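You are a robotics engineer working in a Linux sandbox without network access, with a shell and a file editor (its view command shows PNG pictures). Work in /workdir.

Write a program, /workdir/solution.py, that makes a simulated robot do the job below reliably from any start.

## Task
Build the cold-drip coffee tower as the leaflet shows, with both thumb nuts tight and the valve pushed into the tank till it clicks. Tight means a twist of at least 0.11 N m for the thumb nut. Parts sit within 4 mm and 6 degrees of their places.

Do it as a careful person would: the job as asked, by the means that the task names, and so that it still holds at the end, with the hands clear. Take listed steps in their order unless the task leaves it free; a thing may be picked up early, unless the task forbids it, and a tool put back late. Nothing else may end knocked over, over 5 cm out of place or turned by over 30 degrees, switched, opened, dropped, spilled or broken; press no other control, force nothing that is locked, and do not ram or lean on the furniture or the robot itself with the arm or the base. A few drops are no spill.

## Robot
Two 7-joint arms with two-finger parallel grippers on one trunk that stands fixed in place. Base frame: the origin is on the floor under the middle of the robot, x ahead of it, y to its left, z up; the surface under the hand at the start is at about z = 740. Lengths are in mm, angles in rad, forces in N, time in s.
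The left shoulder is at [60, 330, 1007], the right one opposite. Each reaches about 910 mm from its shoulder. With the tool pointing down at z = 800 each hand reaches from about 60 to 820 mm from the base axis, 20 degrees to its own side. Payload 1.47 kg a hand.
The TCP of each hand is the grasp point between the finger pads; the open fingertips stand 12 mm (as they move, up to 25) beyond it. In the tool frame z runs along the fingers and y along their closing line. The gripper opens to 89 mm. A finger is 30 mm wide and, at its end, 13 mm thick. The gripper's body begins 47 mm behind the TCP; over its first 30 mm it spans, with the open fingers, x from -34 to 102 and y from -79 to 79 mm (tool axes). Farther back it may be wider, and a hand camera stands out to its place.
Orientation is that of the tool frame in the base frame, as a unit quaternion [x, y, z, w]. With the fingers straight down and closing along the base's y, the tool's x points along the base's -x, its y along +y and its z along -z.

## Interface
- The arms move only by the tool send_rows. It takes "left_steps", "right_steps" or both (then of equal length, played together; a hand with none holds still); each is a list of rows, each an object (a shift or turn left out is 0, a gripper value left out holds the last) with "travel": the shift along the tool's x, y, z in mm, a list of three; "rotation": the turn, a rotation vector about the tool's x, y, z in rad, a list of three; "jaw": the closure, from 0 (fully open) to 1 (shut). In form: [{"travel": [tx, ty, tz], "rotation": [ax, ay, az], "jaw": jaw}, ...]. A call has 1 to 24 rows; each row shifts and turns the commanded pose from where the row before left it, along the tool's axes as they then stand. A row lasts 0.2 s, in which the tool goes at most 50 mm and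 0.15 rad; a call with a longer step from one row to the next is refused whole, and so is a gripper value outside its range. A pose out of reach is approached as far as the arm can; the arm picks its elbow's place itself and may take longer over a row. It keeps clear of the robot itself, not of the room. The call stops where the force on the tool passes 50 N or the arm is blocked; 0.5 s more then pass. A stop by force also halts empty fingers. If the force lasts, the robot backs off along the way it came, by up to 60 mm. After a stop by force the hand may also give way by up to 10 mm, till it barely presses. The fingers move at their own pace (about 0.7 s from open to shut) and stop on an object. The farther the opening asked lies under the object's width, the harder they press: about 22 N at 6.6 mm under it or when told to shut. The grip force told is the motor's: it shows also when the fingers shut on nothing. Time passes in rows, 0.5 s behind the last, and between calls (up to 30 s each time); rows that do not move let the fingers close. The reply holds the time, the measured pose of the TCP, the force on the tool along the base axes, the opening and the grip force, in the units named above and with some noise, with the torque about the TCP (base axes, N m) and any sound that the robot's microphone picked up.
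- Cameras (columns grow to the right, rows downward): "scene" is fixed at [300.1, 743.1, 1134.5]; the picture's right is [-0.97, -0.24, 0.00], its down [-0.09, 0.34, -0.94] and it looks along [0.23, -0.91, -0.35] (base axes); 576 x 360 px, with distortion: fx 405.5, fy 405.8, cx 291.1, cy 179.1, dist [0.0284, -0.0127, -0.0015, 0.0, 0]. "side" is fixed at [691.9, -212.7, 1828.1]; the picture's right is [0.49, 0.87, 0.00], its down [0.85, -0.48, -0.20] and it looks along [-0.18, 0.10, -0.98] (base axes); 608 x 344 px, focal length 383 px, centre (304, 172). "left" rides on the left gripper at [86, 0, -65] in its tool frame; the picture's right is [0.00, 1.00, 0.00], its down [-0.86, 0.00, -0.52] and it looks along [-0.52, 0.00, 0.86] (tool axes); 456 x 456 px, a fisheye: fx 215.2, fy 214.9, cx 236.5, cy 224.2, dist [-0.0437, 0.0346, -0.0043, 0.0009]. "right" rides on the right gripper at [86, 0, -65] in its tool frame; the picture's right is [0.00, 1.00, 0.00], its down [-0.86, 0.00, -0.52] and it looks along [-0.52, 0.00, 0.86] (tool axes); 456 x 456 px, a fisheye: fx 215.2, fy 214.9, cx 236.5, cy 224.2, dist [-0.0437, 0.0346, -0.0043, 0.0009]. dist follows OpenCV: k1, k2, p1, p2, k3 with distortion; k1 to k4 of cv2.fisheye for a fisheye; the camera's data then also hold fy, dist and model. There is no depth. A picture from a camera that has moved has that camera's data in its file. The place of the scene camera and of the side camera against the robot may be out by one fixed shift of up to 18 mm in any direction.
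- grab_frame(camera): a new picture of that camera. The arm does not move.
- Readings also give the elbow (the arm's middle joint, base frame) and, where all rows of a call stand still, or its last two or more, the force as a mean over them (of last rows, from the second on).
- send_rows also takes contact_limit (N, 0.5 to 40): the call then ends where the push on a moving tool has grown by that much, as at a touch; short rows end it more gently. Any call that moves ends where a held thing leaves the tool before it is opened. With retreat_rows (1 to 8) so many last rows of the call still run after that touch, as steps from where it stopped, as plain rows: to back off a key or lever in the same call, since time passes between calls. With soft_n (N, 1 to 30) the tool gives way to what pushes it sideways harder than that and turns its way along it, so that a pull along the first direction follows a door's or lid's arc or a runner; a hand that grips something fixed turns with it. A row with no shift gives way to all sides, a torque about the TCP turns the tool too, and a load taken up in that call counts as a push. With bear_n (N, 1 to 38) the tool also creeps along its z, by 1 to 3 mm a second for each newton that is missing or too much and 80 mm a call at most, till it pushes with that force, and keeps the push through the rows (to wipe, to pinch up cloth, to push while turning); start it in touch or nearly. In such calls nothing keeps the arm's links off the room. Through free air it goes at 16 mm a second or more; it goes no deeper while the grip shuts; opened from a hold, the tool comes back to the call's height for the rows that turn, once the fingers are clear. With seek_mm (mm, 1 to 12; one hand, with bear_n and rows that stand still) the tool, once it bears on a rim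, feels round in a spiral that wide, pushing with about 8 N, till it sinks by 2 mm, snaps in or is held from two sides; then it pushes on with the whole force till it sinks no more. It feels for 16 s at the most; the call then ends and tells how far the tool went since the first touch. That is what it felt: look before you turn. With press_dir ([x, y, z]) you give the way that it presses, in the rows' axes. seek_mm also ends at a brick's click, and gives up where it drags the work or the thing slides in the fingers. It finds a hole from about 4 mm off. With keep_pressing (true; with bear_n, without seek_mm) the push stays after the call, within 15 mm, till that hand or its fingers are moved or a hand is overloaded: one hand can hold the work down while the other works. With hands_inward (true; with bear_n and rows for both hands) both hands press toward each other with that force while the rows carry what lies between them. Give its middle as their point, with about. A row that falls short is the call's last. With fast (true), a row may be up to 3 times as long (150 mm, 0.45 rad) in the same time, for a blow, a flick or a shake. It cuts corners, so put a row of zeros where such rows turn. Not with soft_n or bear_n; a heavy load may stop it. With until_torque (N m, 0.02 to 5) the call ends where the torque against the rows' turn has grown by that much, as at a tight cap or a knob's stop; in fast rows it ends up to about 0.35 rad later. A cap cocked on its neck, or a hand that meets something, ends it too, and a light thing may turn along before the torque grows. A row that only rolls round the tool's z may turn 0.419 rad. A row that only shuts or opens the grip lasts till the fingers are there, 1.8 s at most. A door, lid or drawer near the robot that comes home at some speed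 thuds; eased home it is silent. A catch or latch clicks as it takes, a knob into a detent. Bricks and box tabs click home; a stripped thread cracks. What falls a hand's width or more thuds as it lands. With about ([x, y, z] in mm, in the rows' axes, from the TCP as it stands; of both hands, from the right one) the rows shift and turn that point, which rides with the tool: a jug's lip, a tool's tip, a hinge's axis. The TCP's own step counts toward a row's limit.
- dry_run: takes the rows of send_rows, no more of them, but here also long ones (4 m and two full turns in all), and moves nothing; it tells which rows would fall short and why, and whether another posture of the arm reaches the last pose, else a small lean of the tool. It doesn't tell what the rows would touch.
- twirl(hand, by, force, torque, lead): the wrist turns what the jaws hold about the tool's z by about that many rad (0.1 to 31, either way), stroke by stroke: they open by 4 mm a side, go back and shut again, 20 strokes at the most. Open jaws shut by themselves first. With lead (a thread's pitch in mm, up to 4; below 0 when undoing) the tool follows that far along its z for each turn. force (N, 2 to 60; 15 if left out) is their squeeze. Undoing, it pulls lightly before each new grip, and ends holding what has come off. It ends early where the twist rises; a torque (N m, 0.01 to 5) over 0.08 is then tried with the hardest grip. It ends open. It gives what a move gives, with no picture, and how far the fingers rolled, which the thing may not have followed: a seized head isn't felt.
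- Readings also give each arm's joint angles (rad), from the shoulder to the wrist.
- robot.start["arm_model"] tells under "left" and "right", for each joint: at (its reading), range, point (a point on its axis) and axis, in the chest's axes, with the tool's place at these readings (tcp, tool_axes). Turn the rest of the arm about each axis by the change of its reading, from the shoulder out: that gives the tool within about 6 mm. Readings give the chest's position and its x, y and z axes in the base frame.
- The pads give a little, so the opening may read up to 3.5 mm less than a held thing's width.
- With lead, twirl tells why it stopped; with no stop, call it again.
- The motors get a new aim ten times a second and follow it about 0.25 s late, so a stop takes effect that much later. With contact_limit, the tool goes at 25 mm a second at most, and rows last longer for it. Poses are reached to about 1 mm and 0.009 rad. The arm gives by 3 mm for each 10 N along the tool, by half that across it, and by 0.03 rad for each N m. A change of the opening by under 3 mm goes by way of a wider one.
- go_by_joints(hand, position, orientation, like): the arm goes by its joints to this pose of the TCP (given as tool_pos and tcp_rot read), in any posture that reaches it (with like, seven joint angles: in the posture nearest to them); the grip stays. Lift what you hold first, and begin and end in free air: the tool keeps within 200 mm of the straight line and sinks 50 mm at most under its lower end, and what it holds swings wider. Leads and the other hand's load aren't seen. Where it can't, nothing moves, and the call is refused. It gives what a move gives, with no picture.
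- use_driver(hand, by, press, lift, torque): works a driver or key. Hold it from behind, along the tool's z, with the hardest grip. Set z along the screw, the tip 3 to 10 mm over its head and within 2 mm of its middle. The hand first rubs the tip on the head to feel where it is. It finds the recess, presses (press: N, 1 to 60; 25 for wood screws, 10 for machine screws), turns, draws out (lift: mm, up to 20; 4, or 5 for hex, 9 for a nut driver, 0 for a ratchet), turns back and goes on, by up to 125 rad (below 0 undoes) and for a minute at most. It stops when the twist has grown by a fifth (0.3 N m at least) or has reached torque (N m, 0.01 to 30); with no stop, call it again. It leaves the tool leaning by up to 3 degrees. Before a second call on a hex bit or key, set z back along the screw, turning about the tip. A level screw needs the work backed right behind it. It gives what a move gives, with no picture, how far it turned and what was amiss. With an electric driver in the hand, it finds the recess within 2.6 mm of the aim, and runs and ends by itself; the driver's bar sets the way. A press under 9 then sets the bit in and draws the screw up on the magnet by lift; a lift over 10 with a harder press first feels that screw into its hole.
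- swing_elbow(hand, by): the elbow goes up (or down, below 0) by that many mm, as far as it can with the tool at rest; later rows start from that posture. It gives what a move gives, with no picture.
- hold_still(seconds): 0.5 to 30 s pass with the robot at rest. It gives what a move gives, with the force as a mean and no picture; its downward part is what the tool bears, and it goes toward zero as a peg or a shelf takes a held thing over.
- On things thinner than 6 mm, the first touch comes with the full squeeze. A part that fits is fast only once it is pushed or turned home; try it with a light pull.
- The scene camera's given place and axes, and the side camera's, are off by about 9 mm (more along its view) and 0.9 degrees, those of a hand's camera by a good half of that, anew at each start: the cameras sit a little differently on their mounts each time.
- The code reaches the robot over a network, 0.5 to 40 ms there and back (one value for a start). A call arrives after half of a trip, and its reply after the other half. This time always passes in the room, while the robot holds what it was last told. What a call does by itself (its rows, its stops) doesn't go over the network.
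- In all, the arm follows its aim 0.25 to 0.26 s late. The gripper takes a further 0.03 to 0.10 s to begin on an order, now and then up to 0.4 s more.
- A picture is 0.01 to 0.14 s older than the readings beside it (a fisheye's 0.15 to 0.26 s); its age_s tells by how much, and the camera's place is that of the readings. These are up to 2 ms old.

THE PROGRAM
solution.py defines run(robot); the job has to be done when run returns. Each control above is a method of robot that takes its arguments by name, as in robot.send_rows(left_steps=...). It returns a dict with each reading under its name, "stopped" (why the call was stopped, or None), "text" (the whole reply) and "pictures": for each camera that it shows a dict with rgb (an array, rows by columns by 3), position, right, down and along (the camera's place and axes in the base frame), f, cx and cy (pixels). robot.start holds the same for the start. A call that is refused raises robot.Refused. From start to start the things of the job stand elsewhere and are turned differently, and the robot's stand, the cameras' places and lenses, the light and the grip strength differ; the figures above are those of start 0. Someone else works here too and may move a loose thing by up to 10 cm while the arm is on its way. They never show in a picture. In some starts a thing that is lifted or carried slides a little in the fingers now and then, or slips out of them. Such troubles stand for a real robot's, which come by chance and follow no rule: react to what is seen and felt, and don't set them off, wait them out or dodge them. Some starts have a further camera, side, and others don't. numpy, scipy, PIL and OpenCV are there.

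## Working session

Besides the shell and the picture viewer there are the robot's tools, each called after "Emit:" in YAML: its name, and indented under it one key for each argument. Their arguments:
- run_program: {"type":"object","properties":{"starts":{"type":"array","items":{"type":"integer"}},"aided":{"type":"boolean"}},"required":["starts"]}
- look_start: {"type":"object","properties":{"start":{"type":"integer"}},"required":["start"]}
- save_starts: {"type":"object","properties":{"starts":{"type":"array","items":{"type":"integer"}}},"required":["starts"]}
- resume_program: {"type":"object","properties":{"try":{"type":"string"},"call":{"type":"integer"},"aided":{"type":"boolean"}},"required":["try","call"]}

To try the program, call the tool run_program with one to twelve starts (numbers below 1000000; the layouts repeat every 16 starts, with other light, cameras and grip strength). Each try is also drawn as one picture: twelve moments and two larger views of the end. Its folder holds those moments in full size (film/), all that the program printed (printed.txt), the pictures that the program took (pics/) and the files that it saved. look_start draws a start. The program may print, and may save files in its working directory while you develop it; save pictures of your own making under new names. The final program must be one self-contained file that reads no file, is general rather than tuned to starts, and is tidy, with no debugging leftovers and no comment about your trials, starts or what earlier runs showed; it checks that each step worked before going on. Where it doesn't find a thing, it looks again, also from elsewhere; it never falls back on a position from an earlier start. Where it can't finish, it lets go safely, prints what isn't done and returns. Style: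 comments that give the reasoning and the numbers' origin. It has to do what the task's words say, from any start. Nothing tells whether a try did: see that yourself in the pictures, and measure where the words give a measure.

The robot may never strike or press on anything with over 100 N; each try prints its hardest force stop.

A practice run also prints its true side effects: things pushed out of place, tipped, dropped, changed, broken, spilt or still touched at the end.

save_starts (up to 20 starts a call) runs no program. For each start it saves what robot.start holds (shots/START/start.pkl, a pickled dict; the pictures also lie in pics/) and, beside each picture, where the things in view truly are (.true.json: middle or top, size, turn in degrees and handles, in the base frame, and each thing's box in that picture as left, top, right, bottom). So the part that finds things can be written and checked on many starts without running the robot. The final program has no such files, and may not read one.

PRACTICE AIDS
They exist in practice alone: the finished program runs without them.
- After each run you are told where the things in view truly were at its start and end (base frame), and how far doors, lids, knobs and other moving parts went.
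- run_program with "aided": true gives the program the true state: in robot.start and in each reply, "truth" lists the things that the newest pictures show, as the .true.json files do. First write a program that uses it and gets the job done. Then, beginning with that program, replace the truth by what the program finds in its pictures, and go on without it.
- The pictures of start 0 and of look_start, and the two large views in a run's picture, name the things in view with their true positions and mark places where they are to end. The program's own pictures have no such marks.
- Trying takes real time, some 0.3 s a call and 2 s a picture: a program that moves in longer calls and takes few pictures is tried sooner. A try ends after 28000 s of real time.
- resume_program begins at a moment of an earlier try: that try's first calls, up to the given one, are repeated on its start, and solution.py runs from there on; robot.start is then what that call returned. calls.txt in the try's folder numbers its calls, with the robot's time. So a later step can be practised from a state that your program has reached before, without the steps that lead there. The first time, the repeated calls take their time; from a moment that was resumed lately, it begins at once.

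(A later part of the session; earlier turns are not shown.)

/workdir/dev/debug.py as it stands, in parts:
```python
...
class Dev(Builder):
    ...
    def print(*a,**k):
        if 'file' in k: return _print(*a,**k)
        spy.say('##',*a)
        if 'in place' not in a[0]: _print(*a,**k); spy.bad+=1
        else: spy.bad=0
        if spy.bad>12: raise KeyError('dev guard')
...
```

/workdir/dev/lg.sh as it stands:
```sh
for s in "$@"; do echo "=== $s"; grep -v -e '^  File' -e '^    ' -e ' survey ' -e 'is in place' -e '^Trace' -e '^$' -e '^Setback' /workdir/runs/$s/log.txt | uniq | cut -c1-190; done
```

Emit:
run_program:
  starts: [64,65,67,68,69,70,71,72,74,76,77,79]
  aided: true

```text
start 64: the program ran to its end; ended at 1386 s after 614 calls; force stops 0; side effects: none; picture: runs/030_start64/film.png
truly, at the start (base frame, mm): drip stand middle [528.0, -131.0, 864.0], turned -90.0 degrees; small carafe middle [456.0, -346.0, 785.0], turned 100.0 degrees; oak shelf middle [537.0, 128.0, 765.0], turned -94.0 degrees; grounds chamber middle [672.0, -462.0, 783.0], turned 26.0 degrees; filter disc middle [604.0, -542.0, 759.0], turned -161.0 degrees; drip spreader middle [481.0, -555.0, 748.0], turned -45.0 degrees; black shelf middle [632.0, 120.0, 765.0], turned -94.0 degrees; water tank middle [647.0, -181.0, 788.0], turned 44.0 degrees; tank lid middle [384.0, 279.0, 753.0], turned 72.0 degrees; thumb nut middle [599.0, 260.0, 752.0], turned 171.0 degrees; thumb nut middle [491.0, 249.0, 757.0], turned -106.0 degrees; drip valve middle [585.0, -445.0, 809.0], turned -90.0 degrees; shelf board middle [523.0, 129.0, 750.0], turned -94.0 degrees; glassware board middle [525.0, -385.0, 762.0], turned -90.0 degrees; tower leaflet middle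 [810.0, -120.0, 873.0], turned -90.0 degrees
truly, at the end (base frame, mm): drip stand middle [528.0, -130.0, 864.0], turned -88.0 degrees; small carafe middle [529.0, -130.0, 799.0], turned 102.0 degrees; oak shelf middle [529.0, -131.0, 880.0], turned -88.0 degrees; grounds chamber middle [530.0, -131.0, 885.0], turned 103.0 degrees; filter disc middle [530.0, -132.0, 890.0], turned -174.0 degrees; drip spreader middle [529.0, -132.0, 921.0], turned 2.0 degrees; black shelf middle [527.0, -129.0, 970.0], turned -88.0 degrees; water tank middle [528.0, -130.0, 997.0], turned 39.0 degrees; tank lid middle [528.0, -130.0, 1047.0], turned 94.0 degrees; thumb nut middle [531.0, -196.0, 985.0], turned 102.0 degrees; thumb nut middle [525.0, -64.0, 985.0], turned -168.0 degrees; drip valve middle [528.0, -130.0, 1019.0], turned -60.0 degrees
Looking for the water tank again.
The tower is built.
sim 1386 real 2420 cpu 202

start 65: the program ran to its end; ended at 1556 s after 740 calls; force stops 0; side effects: none; picture: runs/030_start65/film.png
truly, at the start (base frame, mm): drip stand middle [588.0, -99.0, 864.0], turned -24.0 degrees; small carafe middle [745.0, -358.0, 785.0], turned -84.0 degrees; oak shelf middle [647.0, 182.0, 765.0], turned -93.0 degrees; grounds chamber middle [760.0, -208.0, 775.0], turned -164.0 degrees; filter disc middle [689.0, -483.0, 759.0], turned 34.0 degrees; drip spreader middle [584.0, -493.0, 748.0], turned -71.0 degrees; black shelf middle [742.0, 177.0, 765.0], turned -93.0 degrees; water tank middle [763.0, -13.0, 788.0], turned -172.0 degrees; tank lid middle [549.0, 358.0, 749.0], turned 75.0 degrees; thumb nut middle [517.0, 143.0, 757.0], turned 154.0 degrees; thumb nut middle [626.0, 338.0, 749.0], turned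 -91.0 degrees; drip valve middle [685.0, -395.0, 809.0], turned -90.0 degrees; shelf board middle [632.0, 183.0, 750.0], turned -93.0 degrees
truly, at the end (base frame, mm): drip stand middle [589.0, -99.0, 864.0], turned -25.0 degrees; small carafe middle [589.0, -99.0, 799.0], turned -172.0 degrees; oak shelf middle [589.0, -100.0, 880.0], turned -25.0 degrees; grounds chamber middle [589.0, -100.0, 885.0], turned 153.0 degrees; filter disc middle [589.0, -101.0, 890.0], turned 107.0 degrees; drip spreader middle [589.0, -101.0, 921.0], turned -27.0 degrees; black shelf middle [589.0, -99.0, 970.0], turned -24.0 degrees; water tank middle [589.0, -99.0, 997.0], turned 158.0 degrees; tank lid middle [589.0, -100.0, 1047.0], turned 135.0 degrees; thumb nut middle [649.0, -126.0, 985.0], turned 60.0 degrees; thumb nut middle [529.0, -71.0, 985.0], turned 177.0 degrees; drip valve middle [589.0, -99.0, 1019.0], turned -104.0 degrees
Setback: the carafe has left the fingers.
Looking for the carafe again.
The tower is built.
sim 1556 real 2595 cpu 205

start 67: the program ran to its end; ended at 1337 s after 597 calls; force stops 0; side effects: none; picture: runs/030_start67/film.png
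truly, at the start (base frame, mm): drip stand middle [438.0, -105.0, 864.0], turned 59.0 degrees; small carafe middle [295.0, -305.0, 782.0], turned 127.0 degrees; oak shelf middle [494.0, 166.0, 765.0], turned -89.0 degrees; grounds chamber middle [602.0, -64.0, 775.0], turned -36.0 degrees; filter disc middle [427.0, -460.0, 767.0], turned 39.0 degrees; drip spreader middle [550.0, -511.0, 754.0], turned 25.0 degrees; black shelf middle [589.0, 167.0, 765.0], turned -89.0 degrees; water tank middle [548.0, -279.0, 796.0], turned 142.0 degrees; tank lid middle [315.0, 94.0, 755.0], turned 161.0 degrees; thumb nut middle [509.0, 303.0, 753.0], turned -169.0 degrees; thumb nut middle [399.0, 251.0, 757.0], turned -142.0 degrees; drip valve middle [535.0, -445.0, 809.0], turned -90.0 degrees; shelf board middle [479.0, 166.0, 750.0], turned -89.0 degrees; glassware board middle [475.0, -385.0, 762.0], turned -90.0 degrees; scrap tray middle [535.0, 460.0, 755.0], turned -90.0 degrees; tower leaflet middle [762.0, -135.0, 873.0], turned -91.0 degrees
truly, at the end (base frame, mm): drip stand middle [437.0, -103.0, 864.0], turned 60.0 degrees; small carafe middle [437.0, -104.0, 799.0], turned 128.0 degrees; oak shelf middle [436.0, -103.0, 880.0], turned -120.0 degrees; grounds chamber middle [435.0, -103.0, 885.0], turned -79.0 degrees; filter disc middle [435.0, -105.0, 890.0], turned 79.0 degrees; drip spreader middle [435.0, -104.0, 921.0], turned 124.0 degrees; black shelf middle [436.0, -103.0, 970.0], turned -121.0 degrees; water tank middle [436.0, -102.0, 997.0], turned 112.0 degrees; tank lid middle [436.0, -103.0, 1047.0], turned 161.0 degrees; thumb nut middle [404.0, -160.0, 985.0], turned 60.0 degrees; thumb nut middle [470.0, -46.0, 985.0], turned -83.0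 degrees; drip valve middle [436.0, -102.0, 1019.0], turned 3.0 degrees; glassware board middle [475.0, -385.0, 762.0], turned -90.0 degrees
The tower is built.
sim 1337 real 2304 cpu 176

start 68: the program ran to its end; ended at 1398 s after 663 calls; force stops 0; side effects: none; picture: runs/030_start68/film.png
truly, at the start (base frame, mm): drip stand middle [636.0, -65.0, 864.0], turned -4.0 degrees; small carafe middle [768.0, -344.0, 785.0], turned 74.0 degrees; oak shelf middle [651.0, 136.0, 765.0], turned -90.0 degrees; grounds chamber middle [668.0, -295.0, 783.0], turned 83.0 degrees; filter disc middle [620.0, -446.0, 767.0], turned -79.0 degrees; drip spreader middle [476.0, -391.0, 756.0], turned -27.0 degrees; black shelf middle [746.0, 135.0, 765.0], turned -90.0 degrees; water tank middle [731.0, -186.0, 788.0], turned -69.0 degrees; tank lid middle [551.0, 346.0, 749.0], turned 73.0 degrees; thumb nut middle [489.0, 156.0, 757.0], turned -47.0 degrees; thumb nut middle [578.0, 198.0, 757.0], turned 51.0 degrees; drip valve middle [687.0, -411.0, 809.0], turned -83.0 degrees; shelf board middle [636.0, 136.0, 750.0], turned -90.0 degrees; glassware board middle [620.0, -358.0, 762.0], turned -83.0 degrees
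truly, at the end (base frame, mm): drip stand middle [562.0, -64.0, 864.0], turned -5.0 degrees; small carafe middle [562.0, -65.0, 799.0], turned 60.0 degrees; oak shelf middle [562.0, -64.0, 880.0], turned -5.0 degrees; grounds chamber middle [562.0, -63.0, 885.0], turned 99.0 degrees; filter disc middle [562.0, -64.0, 890.0], turned -7.0 degrees; drip spreader middle [562.0, -64.0, 921.0], turned 18.0 degrees; black shelf middle [563.0, -65.0, 970.0], turned -5.0 degrees; water tank middle [563.0, -65.0, 997.0], turned -39.0 degrees; tank lid middle [562.0, -65.0, 1047.0], turned 133.0 degrees; thumb nut middle [628.0, -70.0, 985.0], turned -113.0 degrees; thumb nut middle [497.0, -58.0, 985.0], turned 4.0 degrees; drip valve middle [563.0, -65.0, 1019.0], turned -38.0 degrees
The tower is built.
sim 1398 real 2328 cpu 173

start 69: the program ran to its end; ended at 1504 s after 720 calls; force stops 0; side effects: none; picture: runs/030_start69/film.png
truly, at the start (base frame, mm): drip stand middle [596.0, 14.0, 864.0], turned -23.0 degrees; small carafe middle [514.0, -428.0, 782.0], turned 162.0 degrees; oak shelf middle [640.0, 245.0, 765.0], turned -90.0 degrees; grounds chamber middle [595.0, -145.0, 775.0], turned -160.0 degrees; filter disc middle [705.0, -432.0, 759.0], turned 158.0 degrees; drip spreader middle [761.0, -318.0, 756.0], turned 3.0 degrees; black shelf middle [735.0, 245.0, 765.0], turned -90.0 degrees; water tank middle [619.0, -310.0, 796.0], turned -39.0 degrees; tank lid middle [467.0, 190.0, 756.0], turned 3.0 degrees; thumb nut middle [576.0, 283.0, 757.0], turned 153.0 degrees; thumb nut middle [455.0, 358.0, 753.0], turned -161.0 degrees; drip valve middle [685.0, -345.0, 809.0], turned -90.0 degrees; shelf board middle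 [625.0, 245.0, 750.0], turned -90.0 degrees; glassware board middle [625.0, -285.0, 762.0], turned -90.0 degrees
truly, at the end (base frame, mm): drip stand middle [538.0, 37.0, 864.0], turned -23.0 degrees; small carafe middle [537.0, 38.0, 799.0], turned -139.0 degrees; oak shelf middle [539.0, 37.0, 880.0], turned -23.0 degrees; grounds chamber middle [539.0, 38.0, 885.0], turned -100.0 degrees; filter disc middle [540.0, 37.0, 890.0], turned 153.0 degrees; drip spreader middle [540.0, 38.0, 921.0], turned 4.0 degrees; black shelf middle [538.0, 38.0, 970.0], turned -23.0 degrees; water tank middle [539.0, 39.0, 997.0], turned 5.0 degrees; tank lid middle [539.0, 38.0, 1047.0], turned 3.0 degrees; thumb nut middle [477.0, 63.0, 985.0], turned 29.0 degrees; thumb nut middle [599.0, 12.0, 985.0], turned -122.0 degrees; drip valve middle [539.0, 39.0, 1019.0], turned -6.0 degrees
Looking for the water tank again.
Looking for the water tank again.
Looking for the water tank again.
The tower is built.
sim 1504 real 2505 cpu 180

start 70: the program ran to its end; ended at 1519 s after 715 calls; force stops 0; side effects: none; picture: runs/030_start70/film.png
truly, at the start (base frame, mm): drip stand middle [560.0, -203.0, 864.0], turned -19.0 degrees; small carafe middle [536.0, -591.0, 777.0], turned -50.0 degrees; oak shelf middle [532.0, 116.0, 765.0], turned -87.0 degrees; grounds chamber middle [456.0, -365.0, 783.0], turned 63.0 degrees; filter disc middle [594.0, -403.0, 767.0], turned 64.0 degrees; drip spreader middle [672.0, -415.0, 756.0], turned 89.0 degrees; black shelf middle [627.0, 120.0, 765.0], turned -87.0 degrees; water tank middle [503.0, -494.0, 796.0], turned -108.0 degrees; tank lid middle [430.0, 82.0, 756.0], turned -80.0 degrees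; thumb nut middle [459.0, 152.0, 757.0], turned -166.0 degrees; thumb nut middle [342.0, 36.0, 752.0], turned -81.0 degrees; drip valve middle [585.0, -495.0, 809.0], turned -90.0 degrees; shelf board middle [517.0, 115.0, 750.0], turned -87.0 degrees; glassware board middle [525.0, -435.0, 762.0], turned -90.0 degrees; scrap tray middle [585.0, 410.0, 755.0], turned -90.0 degrees; tower leaflet middle [805.0, -129.0, 873.0], turned -89.0 degrees
truly, at the end (base frame, mm): drip stand middle [560.0, -203.0, 864.0], turned -20.0 degrees; small carafe middle [560.0, -202.0, 799.0], turned -21.0 degrees; oak shelf middle [560.0, -202.0, 880.0], turned 160.0 degrees; grounds chamber middle [561.0, -202.0, 885.0], turned 107.0 degrees; filter disc middle [562.0, -202.0, 890.0], turned 48.0 degrees; drip spreader middle [560.0, -202.0, 921.0], turned 51.0 degrees; black shelf middle [559.0, -203.0, 970.0], turned 161.0 degrees; water tank middle [559.0, -202.0, 997.0], turned -80.0 degrees; tank lid middle [559.0, -202.0, 1047.0], turned 160.0 degrees; thumb nut middle [498.0, -181.0, 985.0], turned 163.0 degrees; thumb nut middle [622.0, -225.0, 985.0], turned -139.0 degrees; drip valve middle [559.0, -202.0, 1019.0], turned -45.0 degrees
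Looking for the water tank again.
Looking for the water tank again.
Looking for the water tank again.
Looking for the water tank again.
Setback: the grounds chamber isn't seen twice in the same place.
The tower is built.
sim 1519 real 2524 cpu 210

start 71: the program ran to its end; ended at 1474 s after 651 calls; force stops 0; side effects: none; picture: runs/030_start71/film.png
truly, at the start (base frame, mm): drip stand middle [701.0, -114.0, 864.0], turned 172.0 degrees; small carafe middle [556.0, -254.0, 785.0], turned 89.0 degrees; oak shelf middle [693.0, 177.0, 765.0], turned -90.0 degrees; grounds chamber middle [746.0, -488.0, 775.0], turned 45.0 degrees; filter disc middle [661.0, -341.0, 767.0], turned 116.0 degrees; drip spreader middle [578.0, -507.0, 748.0], turned 148.0 degrees; black shelf middle [788.0, 177.0, 765.0], turned -90.0 degrees; water tank middle [610.0, -427.0, 796.0], turned 164.0 degrees; tank lid middle [582.0, 192.0, 756.0], turned 149.0 degrees; thumb nut middle [709.0, 349.0, 749.0], turned 45.0 degrees; thumb nut middle [503.0, 203.0, 749.0], turned -164.0 degrees; drip valve middle [735.0, -395.0, 809.0], turned -90.0 degrees; shelf board middle [678.0, 177.0, 750.0], turned -90.0 degrees; glassware board middle [675.0, -335.0, 762.0], turned -90.0 degrees
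truly, at the end (base frame, mm): drip stand middle [583.0, -111.0, 864.0], turned 171.0 degrees; small carafe middle [583.0, -111.0, 799.0], turned 88.0 degrees; oak shelf middle [582.0, -112.0, 880.0], turned 171.0 degrees; grounds chamber middle [582.0, -112.0, 885.0], turned 104.0 degrees; filter disc middle [583.0, -113.0, 890.0], turned 168.0 degrees; drip spreader middle [583.0, -113.0, 921.0], turned 132.0 degrees; black shelf middle [582.0, -110.0, 970.0], turned 171.0 degrees; water tank middle [583.0, -111.0, 997.0], turned -151.0 degrees; tank lid middle [583.0, -111.0, 1047.0], turned 104.0 degrees; thumb nut middle [648.0, -122.0, 985.0], turned -65.0 degrees; thumb nut middle [518.0, -100.0, 985.0], turned 145.0 degrees; drip valve middle [583.0, -111.0, 1019.0], turned -60.0 degrees
The tower is built.
sim 1474 real 2451 cpu 214

start 72: the program ran to its end; ended at 1827 s after 973 calls; force stops 0; side effects: none; picture: runs/030_start72/film.png
truly, at the start (base frame, mm): drip stand middle [554.0, -79.0, 864.0], turned 0.0 degrees; small carafe middle [697.0, -373.0, 785.0], turned 138.0 degrees; oak shelf middle [592.0, 150.0, 765.0], turned -87.0 degrees; grounds chamber middle [571.0, -455.0, 783.0], turned 90.0 degrees; filter disc middle [442.0, -297.0, 767.0], turned 63.0 degrees; drip spreader middle [417.0, -459.0, 755.0], turned -169.0 degrees; black shelf middle [687.0, 155.0, 765.0], turned -87.0 degrees; water tank middle [693.0, -193.0, 788.0], turned 148.0 degrees; tank lid middle [550.0, 331.0, 749.0], turned 105.0 degrees; thumb nut middle [405.0, 222.0, 754.0], turned -152.0 degrees; thumb nut middle [527.0, 179.0, 757.0], turned 103.0 degrees; drip valve middle [640.0, -411.0, 809.0], turned -88.0 degrees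; glassware board middle [579.0, -353.0, 762.0], turned -88.0 degrees; shelf board middle [577.0, 149.0, 750.0], turned -87.0 degrees
truly, at the end (base frame, mm): drip stand middle [555.0, -78.0, 864.0], turned 0.0 degrees; small carafe middle [555.0, -79.0, 799.0], turned 164.0 degrees; oak shelf middle [556.0, -78.0, 880.0], turned -180.0 degrees; grounds chamber middle [556.0, -79.0, 885.0], turned 57.0 degrees; filter disc middle [557.0, -79.0, 890.0], turned -7.0 degrees; drip spreader middle [557.0, -79.0, 921.0], turned 56.0 degrees; black shelf middle [556.0, -79.0, 970.0], turned 0.0 degrees; water tank middle [556.0, -79.0, 997.0], turned 164.0 degrees; tank lid middle [556.0, -79.0, 1047.0], turned 147.0 degrees; thumb nut middle [489.0, -78.0, 985.0], turned 105.0 degrees; thumb nut middle [621.0, -78.0, 985.0], turned 99.0 degrees; drip valve middle [556.0, -79.0, 1019.0], turned -13.0 degrees
Looking for the carafe again.
Setback: the grounds chamber has left the fingers.
Looking for the grounds chamber again.
Setback: the grounds chamber has left the fingers.
Looking for the grounds chamber again.
Setback: the tank lid has left the fingers.
Looking for the tank lid again.
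The tower is built.
sim 1828 real 3086 cpu 221

start 74: the program ran to its end; ended at 712 s after 460 calls; force stops 0; side effects: tower spreader is still touched; picture: runs/030_start74/film.png
truly, at the start (base frame, mm): drip stand middle [468.0, -52.0, 864.0], turned 86.0 degrees; small carafe middle [514.0, -331.0, 785.0], turned 174.0 degrees; oak shelf middle [540.0, 195.0, 765.0], turned -90.0 degrees; grounds chamber middle [562.0, -485.0, 764.0], turned 28.0 degrees; filter disc middle [587.0, -299.0, 767.0], turned 99.0 degrees; drip spreader middle [684.0, -479.0, 748.0], turned 49.0 degrees; black shelf middle [635.0, 195.0, 765.0], turned -90.0 degrees; water tank middle [619.0, -205.0, 796.0], turned -28.0 degrees; tank lid middle [445.0, 176.0, 756.0], turned 69.0 degrees; thumb nut middle [450.0, 323.0, 754.0], turned -173.0 degrees; thumb nut middle [353.0, 134.0, 753.0], turned 69.0 degrees; drip valve middle [594.0, -363.0, 809.0], turned -87.0 degrees; glassware board middle [530.0, -306.0, 762.0], turned -87.0 degrees; shelf board middle [525.0, 195.0, 750.0], turned -90.0 degrees; tower leaflet middle [819.0, -69.0, 873.0], turned -89.0 degrees
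truly, at the end (base frame, mm): drip stand middle [468.0, -52.0, 864.0], turned 86.0 degrees; small carafe middle [468.0, -51.0, 799.0], turned -151.0 degrees; oak shelf middle [468.0, -51.0, 880.0], turned -94.0 degrees; grounds chamber middle [468.0, -50.0, 885.0], turned 160.0 degrees; filter disc middle [469.0, -50.0, 890.0], turned 94.0 degrees; drip spreader middle [442.0, -238.0, 822.0], turned 60.0 degrees; black shelf middle [635.0, 195.0, 765.0], turned -90.0 degrees; water tank middle [619.0, -205.0, 796.0], turned -28.0 degrees; tank lid middle [445.0, 176.0, 756.0], turned 69.0 degrees; thumb nut middle [450.0, 323.0, 754.0], turned -173.0 degrees; thumb nut middle [353.0, 134.0, 753.0], turned 69.0 degrees; drip valve middle [594.0, -363.0, 809.0], turned -87.0 degrees; glassware board middle [530.0, -306.0, 762.0], turned -87.0 degrees; tower leaflet middle [819.0, -69.0, 873.0], turned -89.0 degrees; shelf board middle [525.0, 195.0, 750.0], turned -90.0 degrees
Setback: the drip spreader stops 10 mm above its place.
Setback: the drip spreader can't be put in its place as it is held.
Setback: the drip spreader can't be put in its place as it is held.
Setback: the drip spreader can't be put in its place as it is held.
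Setback: the drip spreader can't be put in its place as it is held.
Setback: the drip spreader can't be put in its place as it is held.
Setback: the drip spreader can't be put in its place as it is held.
Setback: the drip spreader can't be put in its place as it is held.
Setback: the drip spreader can't be put in its place as it is held.
Giving up: the same step has failed again and again
The right hand can't be taken out of the way: the drip spreader can't be put in its place as it is held.
Not done: drip spreader, black shelf, thumb nut, thumb nut, water tank, drip valve, tank lid.
sim 712 real 1323 cpu 112

start 76: the program ran to its end; ended at 1297 s after 581 calls; force stops 0; side effects: none; picture: runs/030_start76/film.png
truly, at the start (base frame, mm): drip stand middle [471.0, -57.0, 864.0], turned 179.0 degrees; small carafe middle [480.0, -304.0, 785.0], turned 101.0 degrees; oak shelf middle [549.0, 176.0, 765.0], turned -91.0 degrees; grounds chamber middle [743.0, -415.0, 764.0], turned -81.0 degrees; filter disc middle [512.0, -506.0, 759.0], turned -71.0 degrees; drip spreader middle [676.0, -322.0, 756.0], turned -110.0 degrees; black shelf middle [644.0, 174.0, 765.0], turned -91.0 degrees; water tank middle [623.0, -53.0, 788.0], turned -162.0 degrees; tank lid middle [364.0, 161.0, 754.0], turned -77.0 degrees; thumb nut middle [411.0, 334.0, 749.0], turned -18.0 degrees; thumb nut middle [414.0, 248.0, 757.0], turned 101.0 degrees; drip valve middle [585.0, -395.0, 809.0], turned -90.0 degrees; shelf board middle [534.0, 177.0, 750.0], turned -91.0 degrees; glassware board middle [525.0, -335.0, 762.0], turned -90.0 degrees
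truly, at the end (base frame, mm): drip stand middle [471.0, -57.0, 864.0], turned 180.0 degrees; small carafe middle [472.0, -57.0, 799.0], turned 132.0 degrees; oak shelf middle [472.0, -56.0, 880.0], turned 0.0 degrees; grounds chamber middle [472.0, -56.0, 885.0], turned -130.0 degrees; filter disc middle [473.0, -56.0, 890.0], turned 15.0 degrees; drip spreader middle [473.0, -56.0, 921.0], turned -35.0 degrees; black shelf middle [470.0, -57.0, 970.0], turned 0.0 degrees; water tank middle [472.0, -57.0, 997.0], turned -163.0 degrees; tank lid middle [472.0, -56.0, 1047.0], turned -177.0 degrees; thumb nut middle [537.0, -57.0, 985.0], turned -112.0 degrees; thumb nut middle [405.0, -57.0, 985.0], turned 69.0 degrees; drip valve middle [472.0, -57.0, 1019.0], turned -60.0 degrees
The tower is built.
sim 1297 real 2269 cpu 161

start 77: the program ran to its end; ended at 1755 s after 935 calls; force stops 0; side effects: none; picture: runs/030_start77/film.png
truly, at the start (base frame, mm): drip stand middle [587.0, -181.0, 864.0], turned 52.0 degrees; small carafe middle [627.0, -563.0, 783.0], turned -150.0 degrees; oak shelf middle [643.0, 84.0, 765.0], turned -91.0 degrees; grounds chamber middle [739.0, -154.0, 775.0], turned -138.0 degrees; filter disc middle [459.0, -380.0, 763.0], turned 132.0 degrees; drip spreader middle [549.0, -405.0, 756.0], turned -137.0 degrees; black shelf middle [738.0, 83.0, 765.0], turned -91.0 degrees; water tank middle [795.0, -472.0, 788.0], turned -41.0 degrees; tank lid middle [538.0, 102.0, 756.0], turned -173.0 degrees; thumb nut middle [693.0, 211.0, 754.0], turned -108.0 degrees; thumb nut middle [471.0, 241.0, 749.0], turned -173.0 degrees; drip valve middle [688.0, -493.0, 809.0], turned -92.0 degrees; shelf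 board middle [628.0, 85.0, 750.0], turned -91.0 degrees; glassware board middle [631.0, -431.0, 762.0], turned -92.0 degrees
truly, at the end (base frame, mm): drip stand middle [587.0, -179.0, 864.0], turned 52.0 degrees; small carafe middle [587.0, -179.0, 799.0], turned -145.0 degrees; oak shelf middle [588.0, -179.0, 880.0], turned 52.0 degrees; grounds chamber middle [587.0, -179.0, 885.0], turned -79.0 degrees; filter disc middle [588.0, -179.0, 890.0], turned -120.0 degrees; drip spreader middle [588.0, -178.0, 921.0], turned 179.0 degrees; black shelf middle [586.0, -180.0, 970.0], turned -128.0 degrees; water tank middle [587.0, -179.0, 997.0], turned 37.0 degrees; tank lid middle [587.0, -178.0, 1047.0], turned 151.0 degrees; thumb nut middle [627.0, -127.0, 985.0], turned 163.0 degrees; thumb nut middle [546.0, -231.0, 985.0], turned -164.0 degrees; drip valve middle [587.0, -179.0, 1019.0], turned -92.0 degrees
Setback: the drip spreader stops 7 mm above its place.
Setback: the thumb nut has left the fingers.
Looking for the thumb nut again.
The tower is built.
sim 1755 real 3021 cpu 219

start 79: the program ran to its end; ended at 1348 s after 636 calls; force stops 0; side effects: none; picture: runs/030_start79/film.png
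truly, at the start (base frame, mm): drip stand middle [525.0, -173.0, 864.0], turned 120.0 degrees; small carafe middle [580.0, -439.0, 785.0], turned -102.0 degrees; oak shelf middle [590.0, 95.0, 765.0], turned -90.0 degrees; grounds chamber middle [718.0, -219.0, 775.0], turned -74.0 degrees; filter disc middle [632.0, -570.0, 763.0], turned -16.0 degrees; drip spreader middle [495.0, -356.0, 756.0], turned -136.0 degrees; black shelf middle [685.0, 95.0, 765.0], turned -90.0 degrees; water tank middle [693.0, -129.0, 788.0], turned -15.0 degrees; tank lid middle [437.0, 61.0, 756.0], turned 42.0 degrees; thumb nut middle [592.0, 257.0, 749.0], turned -41.0 degrees; thumb nut middle [516.0, 93.0, 757.0], turned 59.0 degrees; drip valve middle [635.0, -495.0, 809.0], turned -90.0 degrees; shelf board middle [575.0, 95.0, 750.0], turned -90.0 degrees; glassware board middle [575.0, -435.0, 762.0], turned -90.0 degrees; scrap tray middle [635.0, 410.0, 755.0], turned -90.0 degrees
truly, at the end (base frame, mm): drip stand middle [524.0, -172.0, 864.0], turned 120.0 degrees; small carafe middle [524.0, -172.0, 799.0], turned -117.0 degrees; oak shelf middle [523.0, -172.0, 880.0], turned -60.0 degrees; grounds chamber middle [524.0, -171.0, 885.0], turned -104.0 degrees; filter disc middle [524.0, -172.0, 890.0], turned -43.0 degrees; drip spreader middle [524.0, -172.0, 921.0], turned -120.0 degrees; black shelf middle [523.0, -172.0, 970.0], turned -59.0 degrees; water tank middle [523.0, -173.0, 997.0], turned -53.0 degrees; tank lid middle [522.0, -172.0, 1047.0], turned 87.0 degrees; thumb nut middle [557.0, -230.0, 985.0], turned -150.0 degrees; thumb nut middle [491.0, -115.0, 985.0], turned -6.0 degrees; drip valve middle [523.0, -173.0, 1019.0], turned -90.0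 degrees
Looking for the water tank again.
The tower is built.
sim 1348 real 2272 cpu 152
```

```bash
cd /workdir; bash dev/lg.sh 030_start74 | tail -42; bash dev/lg.sh 030_start77 | grep -A22 '== drip spreader' | head -60
```

```text
219 415   let go: off plan [0.4 0.3 1.6] pokes [111.7]
230 431   tower True 3  c 0.46 err [0.2 0.7 0. ] tilt 0/0 yaw 0.3 | host err [0.4 0.1 0.9] tilt 0/0 yaw -0.2
230 431   seat c 0.40 err [0.4 0.9 0.6] tilt 0/0 z 110.6 cpu 84
230 431 == filter disc
239 464   confirm True 3 [(0.44, 0), (0.45, 0), (0.44, 0)] err [1.2 0.8 0. ] tilt 0/0
239 464   grasp right slant -0 roll 0 hold [-0.   0.  52.4] cost -10.0 [ 0.2  0.5 -0.2  1.6  0.1  1.  -3. ]
244 474   held gap 11.8
253 489   grip change [0. 0. 0.] [0. 0. 0.] c 0.19 err [-0.1  0.3 -0.1] tilt 0/1 | prior err [-0.1  0.3 -0.1] tilt 0/1
253 489   tower True 3  c 0.45 err [0.3 0.7 0. ] tilt 0/0 yaw 0.3 | host err [0.6 0.9 0.6] tilt 0/0
256 495   let go: off plan [ 0.3 -0.2 -2. ] pokes [153.0]
267 510   tower True 3  c 0.48 err [0.6 0.6 0. ] tilt 0/0 yaw 0.1 | host err [0.7 0.7 0.6] tilt 0/0
267 510   seat c 0.35 err [1.2 1.1 0. ] tilt 0/0 z 131.0 cpu 105
267 510 == drip spreader
276 525   confirm True 3 [(0.43, 0), (0.43, 1), (0.42, 0), (0.26, 180)] err [ 0.5 -0.5  0.7] tilt 0/0
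276 525   grasp right slant -0 roll 0 hold [-0.   0.  25.2] cost -10.6 [ 0.1  0.7 -0.4  1.6  0.4  0.9 -1.3]
281 533   held gap 42.0
291 550   grip change [-2.   0.1 -6.4] [ 0.   0.6 -0. ] c 0.07 err [ 0.1 -1.9 -4.4] tilt 1/0 | prior err [ -0.    0.2 -10.9] tilt 0/0
291 550   tower True 3  c 0.44 err [0.2 0.8 0. ] tilt 0/0 yaw 0.2 | host err [0.5 0.7 0.6] tilt 1/0
456 703 ## Setback: the drip spreader stops 10 mm above its place.
456 703   set down [ 439.9 -240.   748. ]
460 712   grip change [ 0.2 -0.  -9.7] [-0.  -0.9 -0. ] c 0.00 err [-1.6 -1.4 -1.5] tilt 1/0 | prior err [ -1.8  -1.6 -11.2] tilt 0/0
460 712 ## Setback: the drip spreader can't be put in its place as it is held.
460 712   set down [ 439.9 -240.   748. ]
460 712 ## Setback: the drip spreader can't be put in its place as it is held.
460 712   set down [ 439.9 -240.   748. ]
460 712 ## Setback: the drip spreader can't be put in its place as it is held.
460 712   set down [ 439.9 -240.   748. ]
460 712 ## Setback: the drip spreader can't be put in its place as it is held.
460 712   set down [ 439.9 -240.   748. ]
460 712 ## Setback: the drip spreader can't be put in its place as it is held.
460 712   set down [ 439.9 -240.   748. ]
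460 712 ## Setback: the drip spreader can't be put in its place as it is held.
460 712   set down [ 439.9 -240.   748. ]
460 712 ## Setback: the drip spreader can't be put in its place as it is held.
460 712   set down [ 439.9 -240.   748. ]
460 712 ## Setback: the drip spreader can't be put in its place as it is held.
460 712 ## Giving up: the same step has failed again and again
460 712 Traceback (most recent call last):
<run_path>.Setback: the same step has failed again and again
460 712   set down [ 439.9 -240.   748. ]
460 712 ## The right hand can't be taken out of the way: the drip spreader can't be put in its place as it is held.
460 712 ## Not done: drip spreader, black shelf, thumb nut, thumb nut, water tank, drip valve, tank lid.
261 465 == drip spreader
270 480   confirm True 3 [(0.44, 0), (0.45, 0), (0.46, 0)] err [0.1 0.2 0.6] tilt 0/0
270 480   grasp right slant -0 roll 0 hold [-0.   0.  25.2] cost -10.8 [-0.3  0.2  0.1  2.3 -0.   0.6 -1.2]
275 488   held gap 40.8
285 504   grip change [0. 0. 0.] [0. 0. 0.] c 0.03 err [ 0.  -0.5 -0.4] tilt 0/0 | prior err [ 0.  -0.5 -0.4] tilt 0/0
285 504   tower True 3  c 0.48 err [1.1 0.7 0. ] tilt 0/0 yaw -0.4 | host err [ 0.4  0.2 -0.3] tilt 0/0
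454 664 ## Setback: the drip spreader stops 7 mm above its place.
454 664   set down [570.7   0.  748. ]
457 670   grip change [0. 0. 0.] [0. 0. 0.] c 0.00 err [-0.1  0.6 -0.2] tilt 0/0 | prior err [-0.1  0.6 -0.2] tilt 0/0
459 674   let go: off plan [ 0.1  0.5 -0.2] pokes [177.6, 181.2, 177.7, 180.5, 177.8, 181.7, 178.8, 182.0, 177.9, 180.8, 178.2, 181.4, 179.2, 181.9, 177.6, 181.3, 179.3, 182.6, 178.1, 181.7,
481 706   tower True 6  c 0.50 err [0.5 0.9 0. ] tilt 0/0 yaw -0.3 | host err [0.5 0.9 0. ] tilt 0/0 yaw -0.3
481 706 == drip spreader
490 718   confirm True 3 [(0.46, 0), (0.47, 0), (0.48, 0)] err [0.9 1.4 0.6] tilt 0/0
490 718   grasp right slant -0 roll 0 hold [-0.   0.  25.2] cost -9.9 [ 0.3  0.9  0.3  1.2 -0.3  1.1 -1.9]
495 726   held gap 42.0
504 739   grip change [0. 0. 0.] [0. 0. 0.] c 0.03 err [-0.4  0.4 -0.1] tilt 0/2 | prior err [-0.4  0.4 -0.1] tilt 0/2
504 739   tower True 3  c 0.46 err [0.6 1.  0. ] tilt 0/0 yaw -0.2 | host err [ 0.3  0.8 -0.1] tilt 0/0
507 744   let go: off plan [-0.1 -0.3  0.2] pokes [173.2]
518 756   tower True 3  c 0.47 err [1.1 0.5 0. ] tilt 0/0 yaw -0.4 | host err [ 0.5  0.4 -0.2] tilt 0/0
518 756   seat c 0.49 err [0.8 0.5 0.3] tilt 0/0 z 172.7 cpu 87
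518 756 == black shelf
528 783   confirm True 3 [(0.33, 0), (0.36, 0), (0.33, 0), (0.37, 0), (0.24, 3)] err [-1.2 -0.5  0.5] tilt 0/0 yaw -0.2
528 783   grasp left slant -0 roll 0 hold [64.   0.  15.7] cost -7.2 [ 0.1  1.1  0.3  0.9 -0.3  1.2 -2. ]
533 793   held gap 58.2
533 793   set down [644.   84.8 760. ]
536 796   grip change [0. 0. 0.] [0. 0. 0.] c 0.32 err [-1.1 -0.4  0.3] tilt 0/0 yaw -0.9 | prior err [-1.1 -0.4  0.3] tilt 0/0 yaw -0.9
538 800   let go: off plan [ 0.1 -0.4  0.2] pokes [20.4]
551 823   confirm True 3 [(0.36, 0), (0.38, 0), (0.36, 0), (0.32, 11), (0.33, 4)] err [0.9 1.  0.5] tilt 0/0 yaw 0.2
551 823   grasp right slant -0 roll 0 hold [ 8.   0.  16.7] cost -6.9 [ 0.3  1.   0.5  1.1 -0.4  1.2 -1.6]
556 832   held gap 57.8
566 846   grip change [0. 0. 0.] [0. 0. 0.] c 0.45 err [ 0.7 -0.1  0.5] tilt 0/0 yaw 0.4 | prior err [ 0.7 -0.1  0.5] tilt 0/0 yaw 0.4
566 846   tower True 3  c 0.35 err [ 0.8 -0.1  0. ] tilt 0/0 yaw -0.3 | host err [ 0.8 -0.1  0. ] tilt 0/0 yaw -0.3
569 859   let go: off plan [-0.2  0.3 -0.2] pokes [224.8]
580 871   tower True 3  c 0.35 err [0.9 1.1 0. ] tilt 0/0 yaw -0.4 | host err [0.9 1.1 0. ] tilt 0/0 yaw -0.4
```

View /workdir/runs/030_start74/film.png

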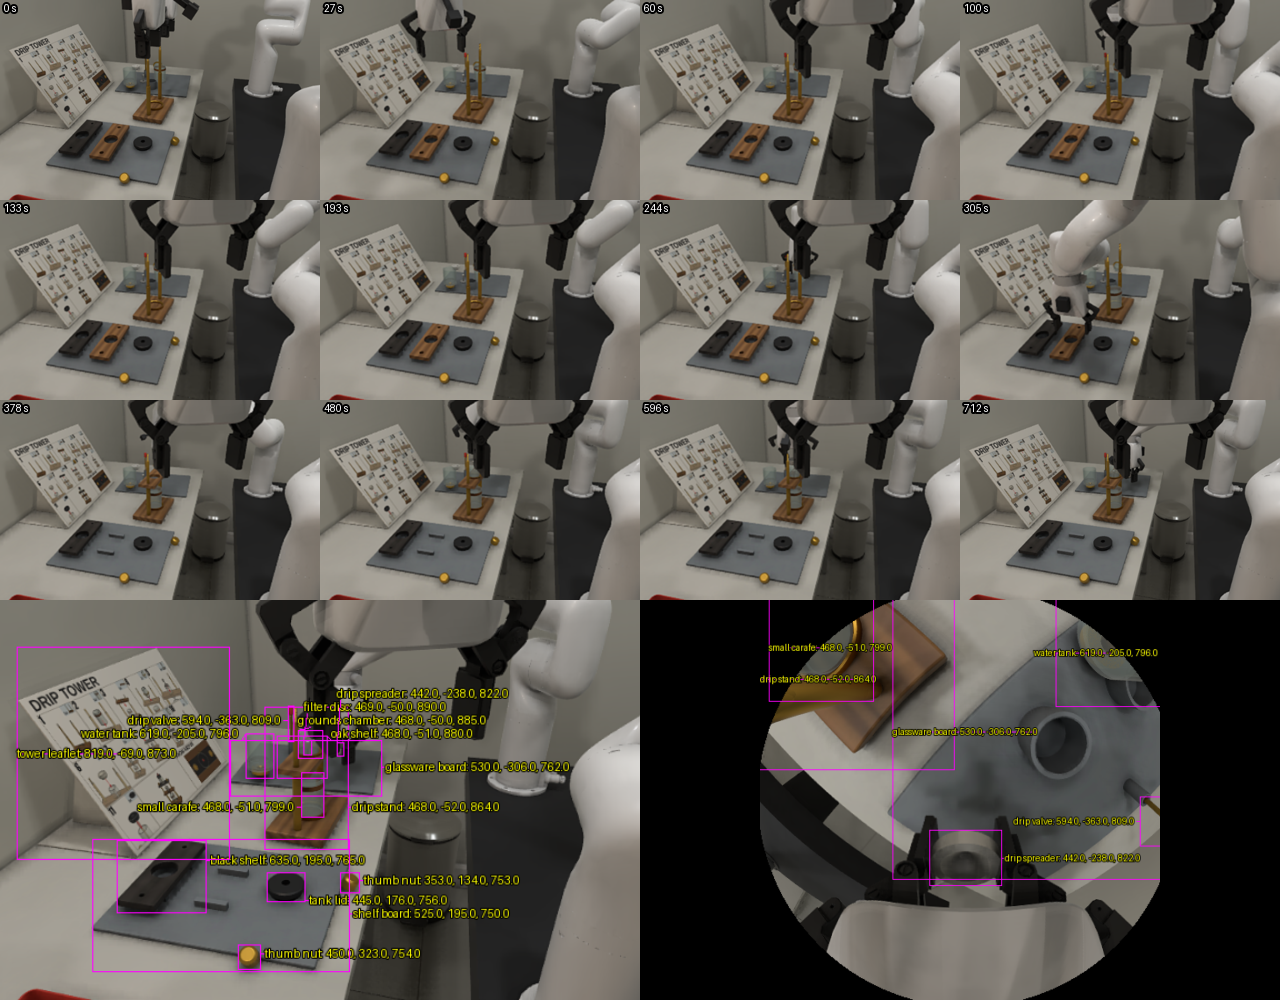

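```bash
cd /workdir; for s in 69 70 64 79; do echo == $s; grep -h -B1 -e stray -e 'found again' -e '## Setback' -e 'confirm False' runs/030_start$s/log.txt | grep -v '^--' | cut -c1-170; done; grep -h -A12 '== drip spreader' runs/030_start*/log.txt | grep 'let go' | cut -c1-140
```

```text
== 69
24 41     adopt
79 144     astray left [-0.46  0.72  0.86  1.42 -0.56  1.25  0.31] [ 0.14  0.55 -0.    1.45  0.    1.14  0.  ] 1.8
235 428   confirm True 3 [(0.42, 0), (0.43, 0), (0.42, 0)] err [ 0.3 -0.2  0. ] tilt 0/0
235 428   stray water tank err [-0.2 -0.2  0.7] tilt 0/0
235 428 ## Looking for the water tank again.
253 459   found again water tank [ 619. -310.  797.] err [-0.1  0.   0.7] tilt 0/0
262 476   confirm True 6 [(0.42, 0), (0.43, 0), (0.42, 0)] err [-0.3 -0.2  0. ] tilt 0/0
262 476   stray water tank err [-0.1  0.   0.7] tilt 0/0
262 476 ## Looking for the water tank again.
281 507   found again water tank [ 619. -310.  797.] err [-0.2 -0.1  0.7] tilt 0/0
290 524   confirm True 9 [(0.42, 0), (0.43, 0), (0.4, 0)] err [-0.4 -0.2  0. ] tilt 0/0
290 524   stray water tank err [-0.2 -0.1  0.7] tilt 0/0
290 524 ## Looking for the water tank again.
309 560   found again water tank [ 619. -310.  797.] err [-0.2 -0.1  0.7] tilt 0/0
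543 1091   grasp left slant -0 roll 0 hold [-5.   0.  25.4] cost -10.1 [ 0.5 -0.  -0.3  3.   0.4 -0.3 -0.2]
544 1093     astray left [ 0.39 -0.09 -0.45  2.92  0.14 -0.15 -0.17] [-0.   -0.07 -0.19  2.91 -0.38 -0.16  0.22] 2.1
== 70
198 373   confirm True 3 [(0.45, 0), (0.45, 0), (0.46, 0)] err [-0.2  0.7 -0. ] tilt 0/0
198 373   stray water tank err [0.1 1.1 0.6] tilt 0/0
215 408     adopt
217 409   found again water tank [ 503. -493.  797.] err [0.  1.  0.6] tilt 0/0
226 424   confirm True 6 [(0.47, 0), (0.47, 0), (0.48, 0)] err [-0.2  0.8 -0. ] tilt 0/0
226 424   stray water tank err [0.  1.  0.6] tilt 0/0
226 424 ## Looking for the water tank again.
245 460   found again water tank [ 503. -493.  797.] err [0.  1.  0.6] tilt 0/0
254 476   confirm True 9 [(0.48, 0), (0.48, 0), (0.48, 0)] err [-0.1  0.9 -0. ] tilt 0/0
254 476   stray water tank err [0.  1.  0.6] tilt 0/0
254 476 ## Looking for the water tank again.
273 513   found again water tank [ 503. -493.  797.] err [-0.   1.2  0.6] tilt 0/0
282 529   confirm True 9 [(0.49, 0), (0.49, 0), (0.48, 0)] err [-0.1  0.9 -0. ] tilt 0/0
282 529   stray water tank err [-0.   1.2  0.6] tilt 0/0
282 529 ## Looking for the water tank again.
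301 566   found again water tank [ 503. -493.  797.] err [0.  1.1 0.6] tilt 0/0
301 566 ## Setback: the grounds chamber isn't seen twice in the same place.
== 64
25 44     adopt
42 71     astray right [-1.55  0.72  2.12  2.01 -0.6   1.57 -1.97] [ 0.24 -0.27 -0.06  2.05 -0.02  1.36 -2.5 ] 1.8
91 168 survey filter disc [ 605. -542.  759.] err [ 1.  0. -0.] tilt 0/0
94 204     astray right [-1.05 -0.69  0.92  2.13  0.78  1.41  1.88] [ 0.12 -0.35  0.06  2.18  0.22  1.12  2.32] 2.4
483 1149 == water tank
492 1162   confirm False 3 [] err [  9.1 -25.   19.7] tilt 0/90
492 1162   stray water tank err [  9.1 -25.   19.7] tilt 0/90
492 1162 ## Looking for the water tank again.
492 1162   found again water tank [ 638. -156.  769.] err [-0.3  0.  -0.1] tilt 90/90
== 79
194 363   confirm True 3 [(0.46, 0), (0.45, 0), (0.46, 0)] err [ 0.1  0.  -0. ] tilt 0/0
194 363   stray water tank err [ 19.7 -20.7  19.6] tilt 0/90
194 363 ## Looking for the water tank again.
194 363   found again water tank [ 673. -107.  768.] err [-0.3  0.6 -0.5] tilt 90/90
303 559   let go: off plan [-1.5 -0.1 -0.1] pokes [178.0, 182.1, 172.9]
372 690   let go: off plan [ 0.5 -0.5 -0.5] pokes [172.5]
301 564   let go: off plan [-0.3 -0.1 -0.5] pokes [172.5]
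359 617   let go: off plan [ 0.4 -0.5 -0. ] pokes [173.0]
412 744   let go: off plan [ 0.6  1.4 -0.4] pokes [172.6]
422 755   let go: off plan [-0.1 -0.6 -0.4] pokes [172.6]
327 624   let go: off plan [0.2 0.5 2.9] pokes [175.9]
408 730   let go: off plan [0.9 0.1 0.2] pokes [177.5, 180.5, 173.2]
292 538   let go: off plan [ 0.1 -0.7 -0.3] pokes [172.7]
459 674   let go: off plan [ 0.1  0.5 -0.2] pokes [177.6, 181.2, 177.7, 180.5, 177.8, 181.7, 178.8, 182.0, 177.9, 180.8, 178.2, 181.4, 179.2
507 744   let go: off plan [-0.1 -0.3  0.2] pokes [173.2]
303 530   let go: off plan [ 0.9 -0.9 -0. ] pokes [177.4, 180.0, 177.5, 180.4, 173.0]
```

```bash
cd /workdir; grep -H 'grip change' runs/02[3-9]*/log.txt runs/030*/log.txt | python3 -c "
import sys,re
for l in sys.stdin:
    m=re.findall(r'err \[([^\]]*)\]',l)
    if len(m)==2:
        p=[float(x) for x in m[1].split()]
        if sum(x*x for x in p)>12: print(l.strip()[5:175])
" | tail -50; grep -h -c . /dev/null; grep -H 'let go' runs/030*/log.txt | awk -F'pokes' '{n=gsub(",",",",$2); if(n>2) print $1, n}'
```

```text
023_start17/log.txt:551 1058   grip change [0.1 0.2 4.8] [-0.  -0.2  0.1] c 0.60 err [-0.5 -0.   1. ] tilt 0/0 yaw -0.2 | prior err [-0.5 -0.2  5.8] tilt 0/0 yaw -0.1
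023_start20/log.txt:202 400   grip change [ 4.3 -0.1  6.5] [ 0.1 -0.6  0. ] c 0.00 err [ 0.7  3.7 16.1] tilt 1/0 | prior err [-0.3 -0.5 22.6] tilt 0/0
023_start20/log.txt:536 729   grip change [-3.8  0.1  8.6] [-0.   0.3 -0. ] c 0.00 err [ 0.  -0.1  9.6] tilt 0/0 | prior err [ 0.9  3.6 18.2] tilt 0/0
023_start20/log.txt:761 1126   grip change [-2.1  0.3  4.6] [0.1 0.3 0.2] c 0.35 err [ 1.7 -0.6  3.1] tilt 22/23 yaw -0.5 | prior err [-2.1 -2.1  6.3] tilt 22/23 yaw -0.5
023_start21/log.txt:756 1457   grip change [ 1.6 -0.3 17.4] [ 0.1  0.1 -0. ] c 0.00 err [-0.9  1.1  3.7] tilt 0/0 | prior err [ 0.7  0.5 21.1] tilt 0/0
023_start22/log.txt:715 1386   grip change [-1.   0.4  6.9] [-0.1 -0.1 -0. ] c 0.43 err [-0.6  0.4 -1.1] tilt 0/1 | prior err [0.6 0.5 5.7] tilt 0/1
023_start29/log.txt:133 261   grip change [-0.5  0.1  6.1] [-0.  -0.2  0. ] c 0.41 err [-0.2 -0.4 -0.4] tilt 0/0 | prior err [-0.5  0.1  5.7] tilt 0/0
023_start35/log.txt:712 1353   grip change [0. 0. 0.] [0. 0. 0.] c 0.09 err [ 0.   0.3 -4.4] tilt 92/89 | prior err [ 0.   0.3 -4.4] tilt 92/89
023_start41/log.txt:328 610   grip change [-0.4 -0.1  5.4] [0.  0.2 0.1] c 0.51 err [-0.4 -0.5  0.3] tilt 0/0 yaw 0.2 | prior err [-0.8 -0.5  5.7] tilt 0/0 yaw 0.4
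026_start20/log.txt:309 555   grip change [1.1 0.1 3.3] [-0.  0. -0.] c 0.30 err [-1.  -0.3  0.6] tilt 0/0 | prior err [ 0.1 -0.3  3.9] tilt 0/0
026_start20/log.txt:385 677   grip change [ 1.2 -0.2  4.6] [ 0.  -4.3 -0.1] c 0.46 err [-0.3  0.2  0.7] tilt 4/5 yaw 0.4 | prior err [-1.4 -0.2  5.3] tilt 0/5 yaw 0.3
026_start29/log.txt:133 241   grip change [-5.4  0.  14.8] [ 0.1  0.3 -0. ] c 0.42 err [ 0.4  0.1 -0.5] tilt 1/1 | prior err [ 0.4  5.4 14.4] tilt 0/1
026_start29/log.txt:285 490   grip change [ 0.6  0.4 -6.4] [ 0.   0.3 -0. ] c 0.19 err [ 0.8 -0.4  1.7] tilt 0/1 | prior err [ 0.1 -0.2 -4.8] tilt 0/1
026_start29/log.txt:570 843   grip change [0.1 0.4 4. ] [-0.  -3.5  0.1] c 0.59 err [ 0.  -0.9  0.2] tilt 3/3 yaw -0.1 | prior err [-0.4 -0.7  4.2] tilt 0/3 yaw -0.0
026_start32/log.txt:268 464   grip change [1.3 0.2 3.6] [-0.  -0.4 -0. ] c 0.38 err [1.1 1.6 0.6] tilt 0/0 | prior err [0.6 0.3 4.2] tilt 0/0
026_start35/log.txt:331 581   grip change [0.1 0.2 9.1] [ 0.  -0.1  0. ] c 0.44 err [ 1.   1.9 -0.9] tilt 0/0 yaw -0.2 | prior err [1.2 1.9 8.2] tilt 0/0 yaw -0.2
026_start42/log.txt:327 566   grip change [ 0.2 -0.3  3.3] [ 0.  -0.1 -0.1] c 0.45 err [-0.2  0.1  5.2] tilt 0/0 yaw -0.2 | prior err [-0.5  0.3  8.5] tilt 0/0 yaw -0.3
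028_start29/log.txt:1286 2481   grip change [ 3.2  0.1 -1.5] [-0.   2.1  0. ] c 0.46 err [ 0.9 -5.  -5.5] tilt 2/0 | prior err [ 1.6 -8.1 -7. ] tilt 0/0
029_start42/log.txt:378 645   grip change [ 0.4 -0.3  3.5] [-0.  -0.2 -0.1] c 0.44 err [ 0.9 -0.1  4.5] tilt 0/0 yaw 0.0 | prior err [0.5 0.3 8. ] tilt 0/0 yaw -0.1
030_start65/log.txt:451 832   grip change [0.1 0.2 3.4] [ 0.  -1.1  0. ] c 0.32 err [ 0.1 -1.   0. ] tilt 1/0 | prior err [-0.1 -1.   3.4] tilt 0/0
030_start67/log.txt:251 486   grip change [-0.6  0.   3.5] [-0.   0.3  0. ] c 0.47 err [-0.4  0.8  0.1] tilt 0/0 | prior err [-0.4  0.2  3.6] tilt 0/0
030_start67/log.txt:580 1312   grip change [1.2 0.2 4.2] [ 0.  -0.1  0. ] c 0.37 err [-0.2  0.6  0. ] tilt 0/1 | prior err [0.9 0.3 4.2] tilt 0/1
030_start68/log.txt:498 975   grip change [0. 0. 0.] [0. 0. 0.] c 0.00 err [0.2 0.  5.6] tilt 0/0 | prior err [0.2 0.  5.6] tilt 0/0
030_start69/log.txt:206 380   grip change [-1.  -0.4  6.5] [0. 4. 0.] c 0.37 err [-1.4  0.4 -0.8] tilt 4/5 yaw -0.1 | prior err [-0.6 -0.4  5.7] tilt 0/5 yaw -0.1
030_start69/log.txt:370 677   grip change [1.2 0.3 2. ] [-0.   0.8  0. ] c 0.36 err [ 1.3 -0.4  1.6] tilt 1/0 | prior err [0.2 0.3 3.6] tilt 0/0
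030_start72/log.txt:655 1024   grip change [0. 0. 0.] [0. 0. 0.] c 0.22 err [-0.7 -0.6  4.7] tilt 0/0 | prior err [-0.7 -0.6  4.7] tilt 0/0
030_start74/log.txt:291 550   grip change [-2.   0.1 -6.4] [ 0.   0.6 -0. ] c 0.07 err [ 0.1 -1.9 -4.4] tilt 1/0 | prior err [ -0.    0.2 -10.9] tilt 0/0
030_start74/log.txt:460 712   grip change [ 0.2 -0.  -9.7] [-0.  -0.9 -0. ] c 0.00 err [-1.6 -1.4 -1.5] tilt 1/0 | prior err [ -1.8  -1.6 -11.2] tilt 0/0
0
runs/030_start64/log.txt:185 355   let go: off plan [ 0.3 -1.1 -0.2]  4
runs/030_start65/log.txt:474 858   let go: off plan [-0.6  0.8  0.1]  8
runs/030_start65/log.txt:687 1450   let go: off plan [-2.5 -3.1  1.8]  28
runs/030_start67/log.txt:390 711   let go: off plan [-1.   1.3  0.7]  4
runs/030_start68/log.txt:226 404   let go: off plan [ 1.2  1.7 -0.2]  10
runs/030_start68/log.txt:284 485   let go: off plan [-1.4  0.2  0.3]  10
runs/030_start68/log.txt:517 996   let go: off plan [-0.6 -2.6  0.3]  6
runs/030_start69/log.txt:459 815   let go: off plan [-0.8  0.2 -0.3]  4
runs/030_start69/log.txt:573 1134   let go: off plan [-0.7  0.6  0.2]  4
runs/030_start70/log.txt:571 1153   let go: off plan [ 0.4 -2.   1.3]  4
runs/030_start71/log.txt:213 409   let go: off plan [ 1.5 -0.5 -0.2]  4
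runs/030_start72/log.txt:619 953   let go: off plan [ 1.  -0.6  4.9]  86
runs/030_start72/log.txt:710 1088   let go: off plan [-2.3 -1.5 -0.2]  24
runs/030_start77/log.txt:459 674   let go: off plan [ 0.1  0.5 -0.2]  83
runs/030_start77/log.txt:845 1613   let go: off plan [-0.6  0.8  0.5]  10
runs/030_start79/log.txt:303 530   let go: off plan [ 0.9 -0.9 -0. ]  4
```

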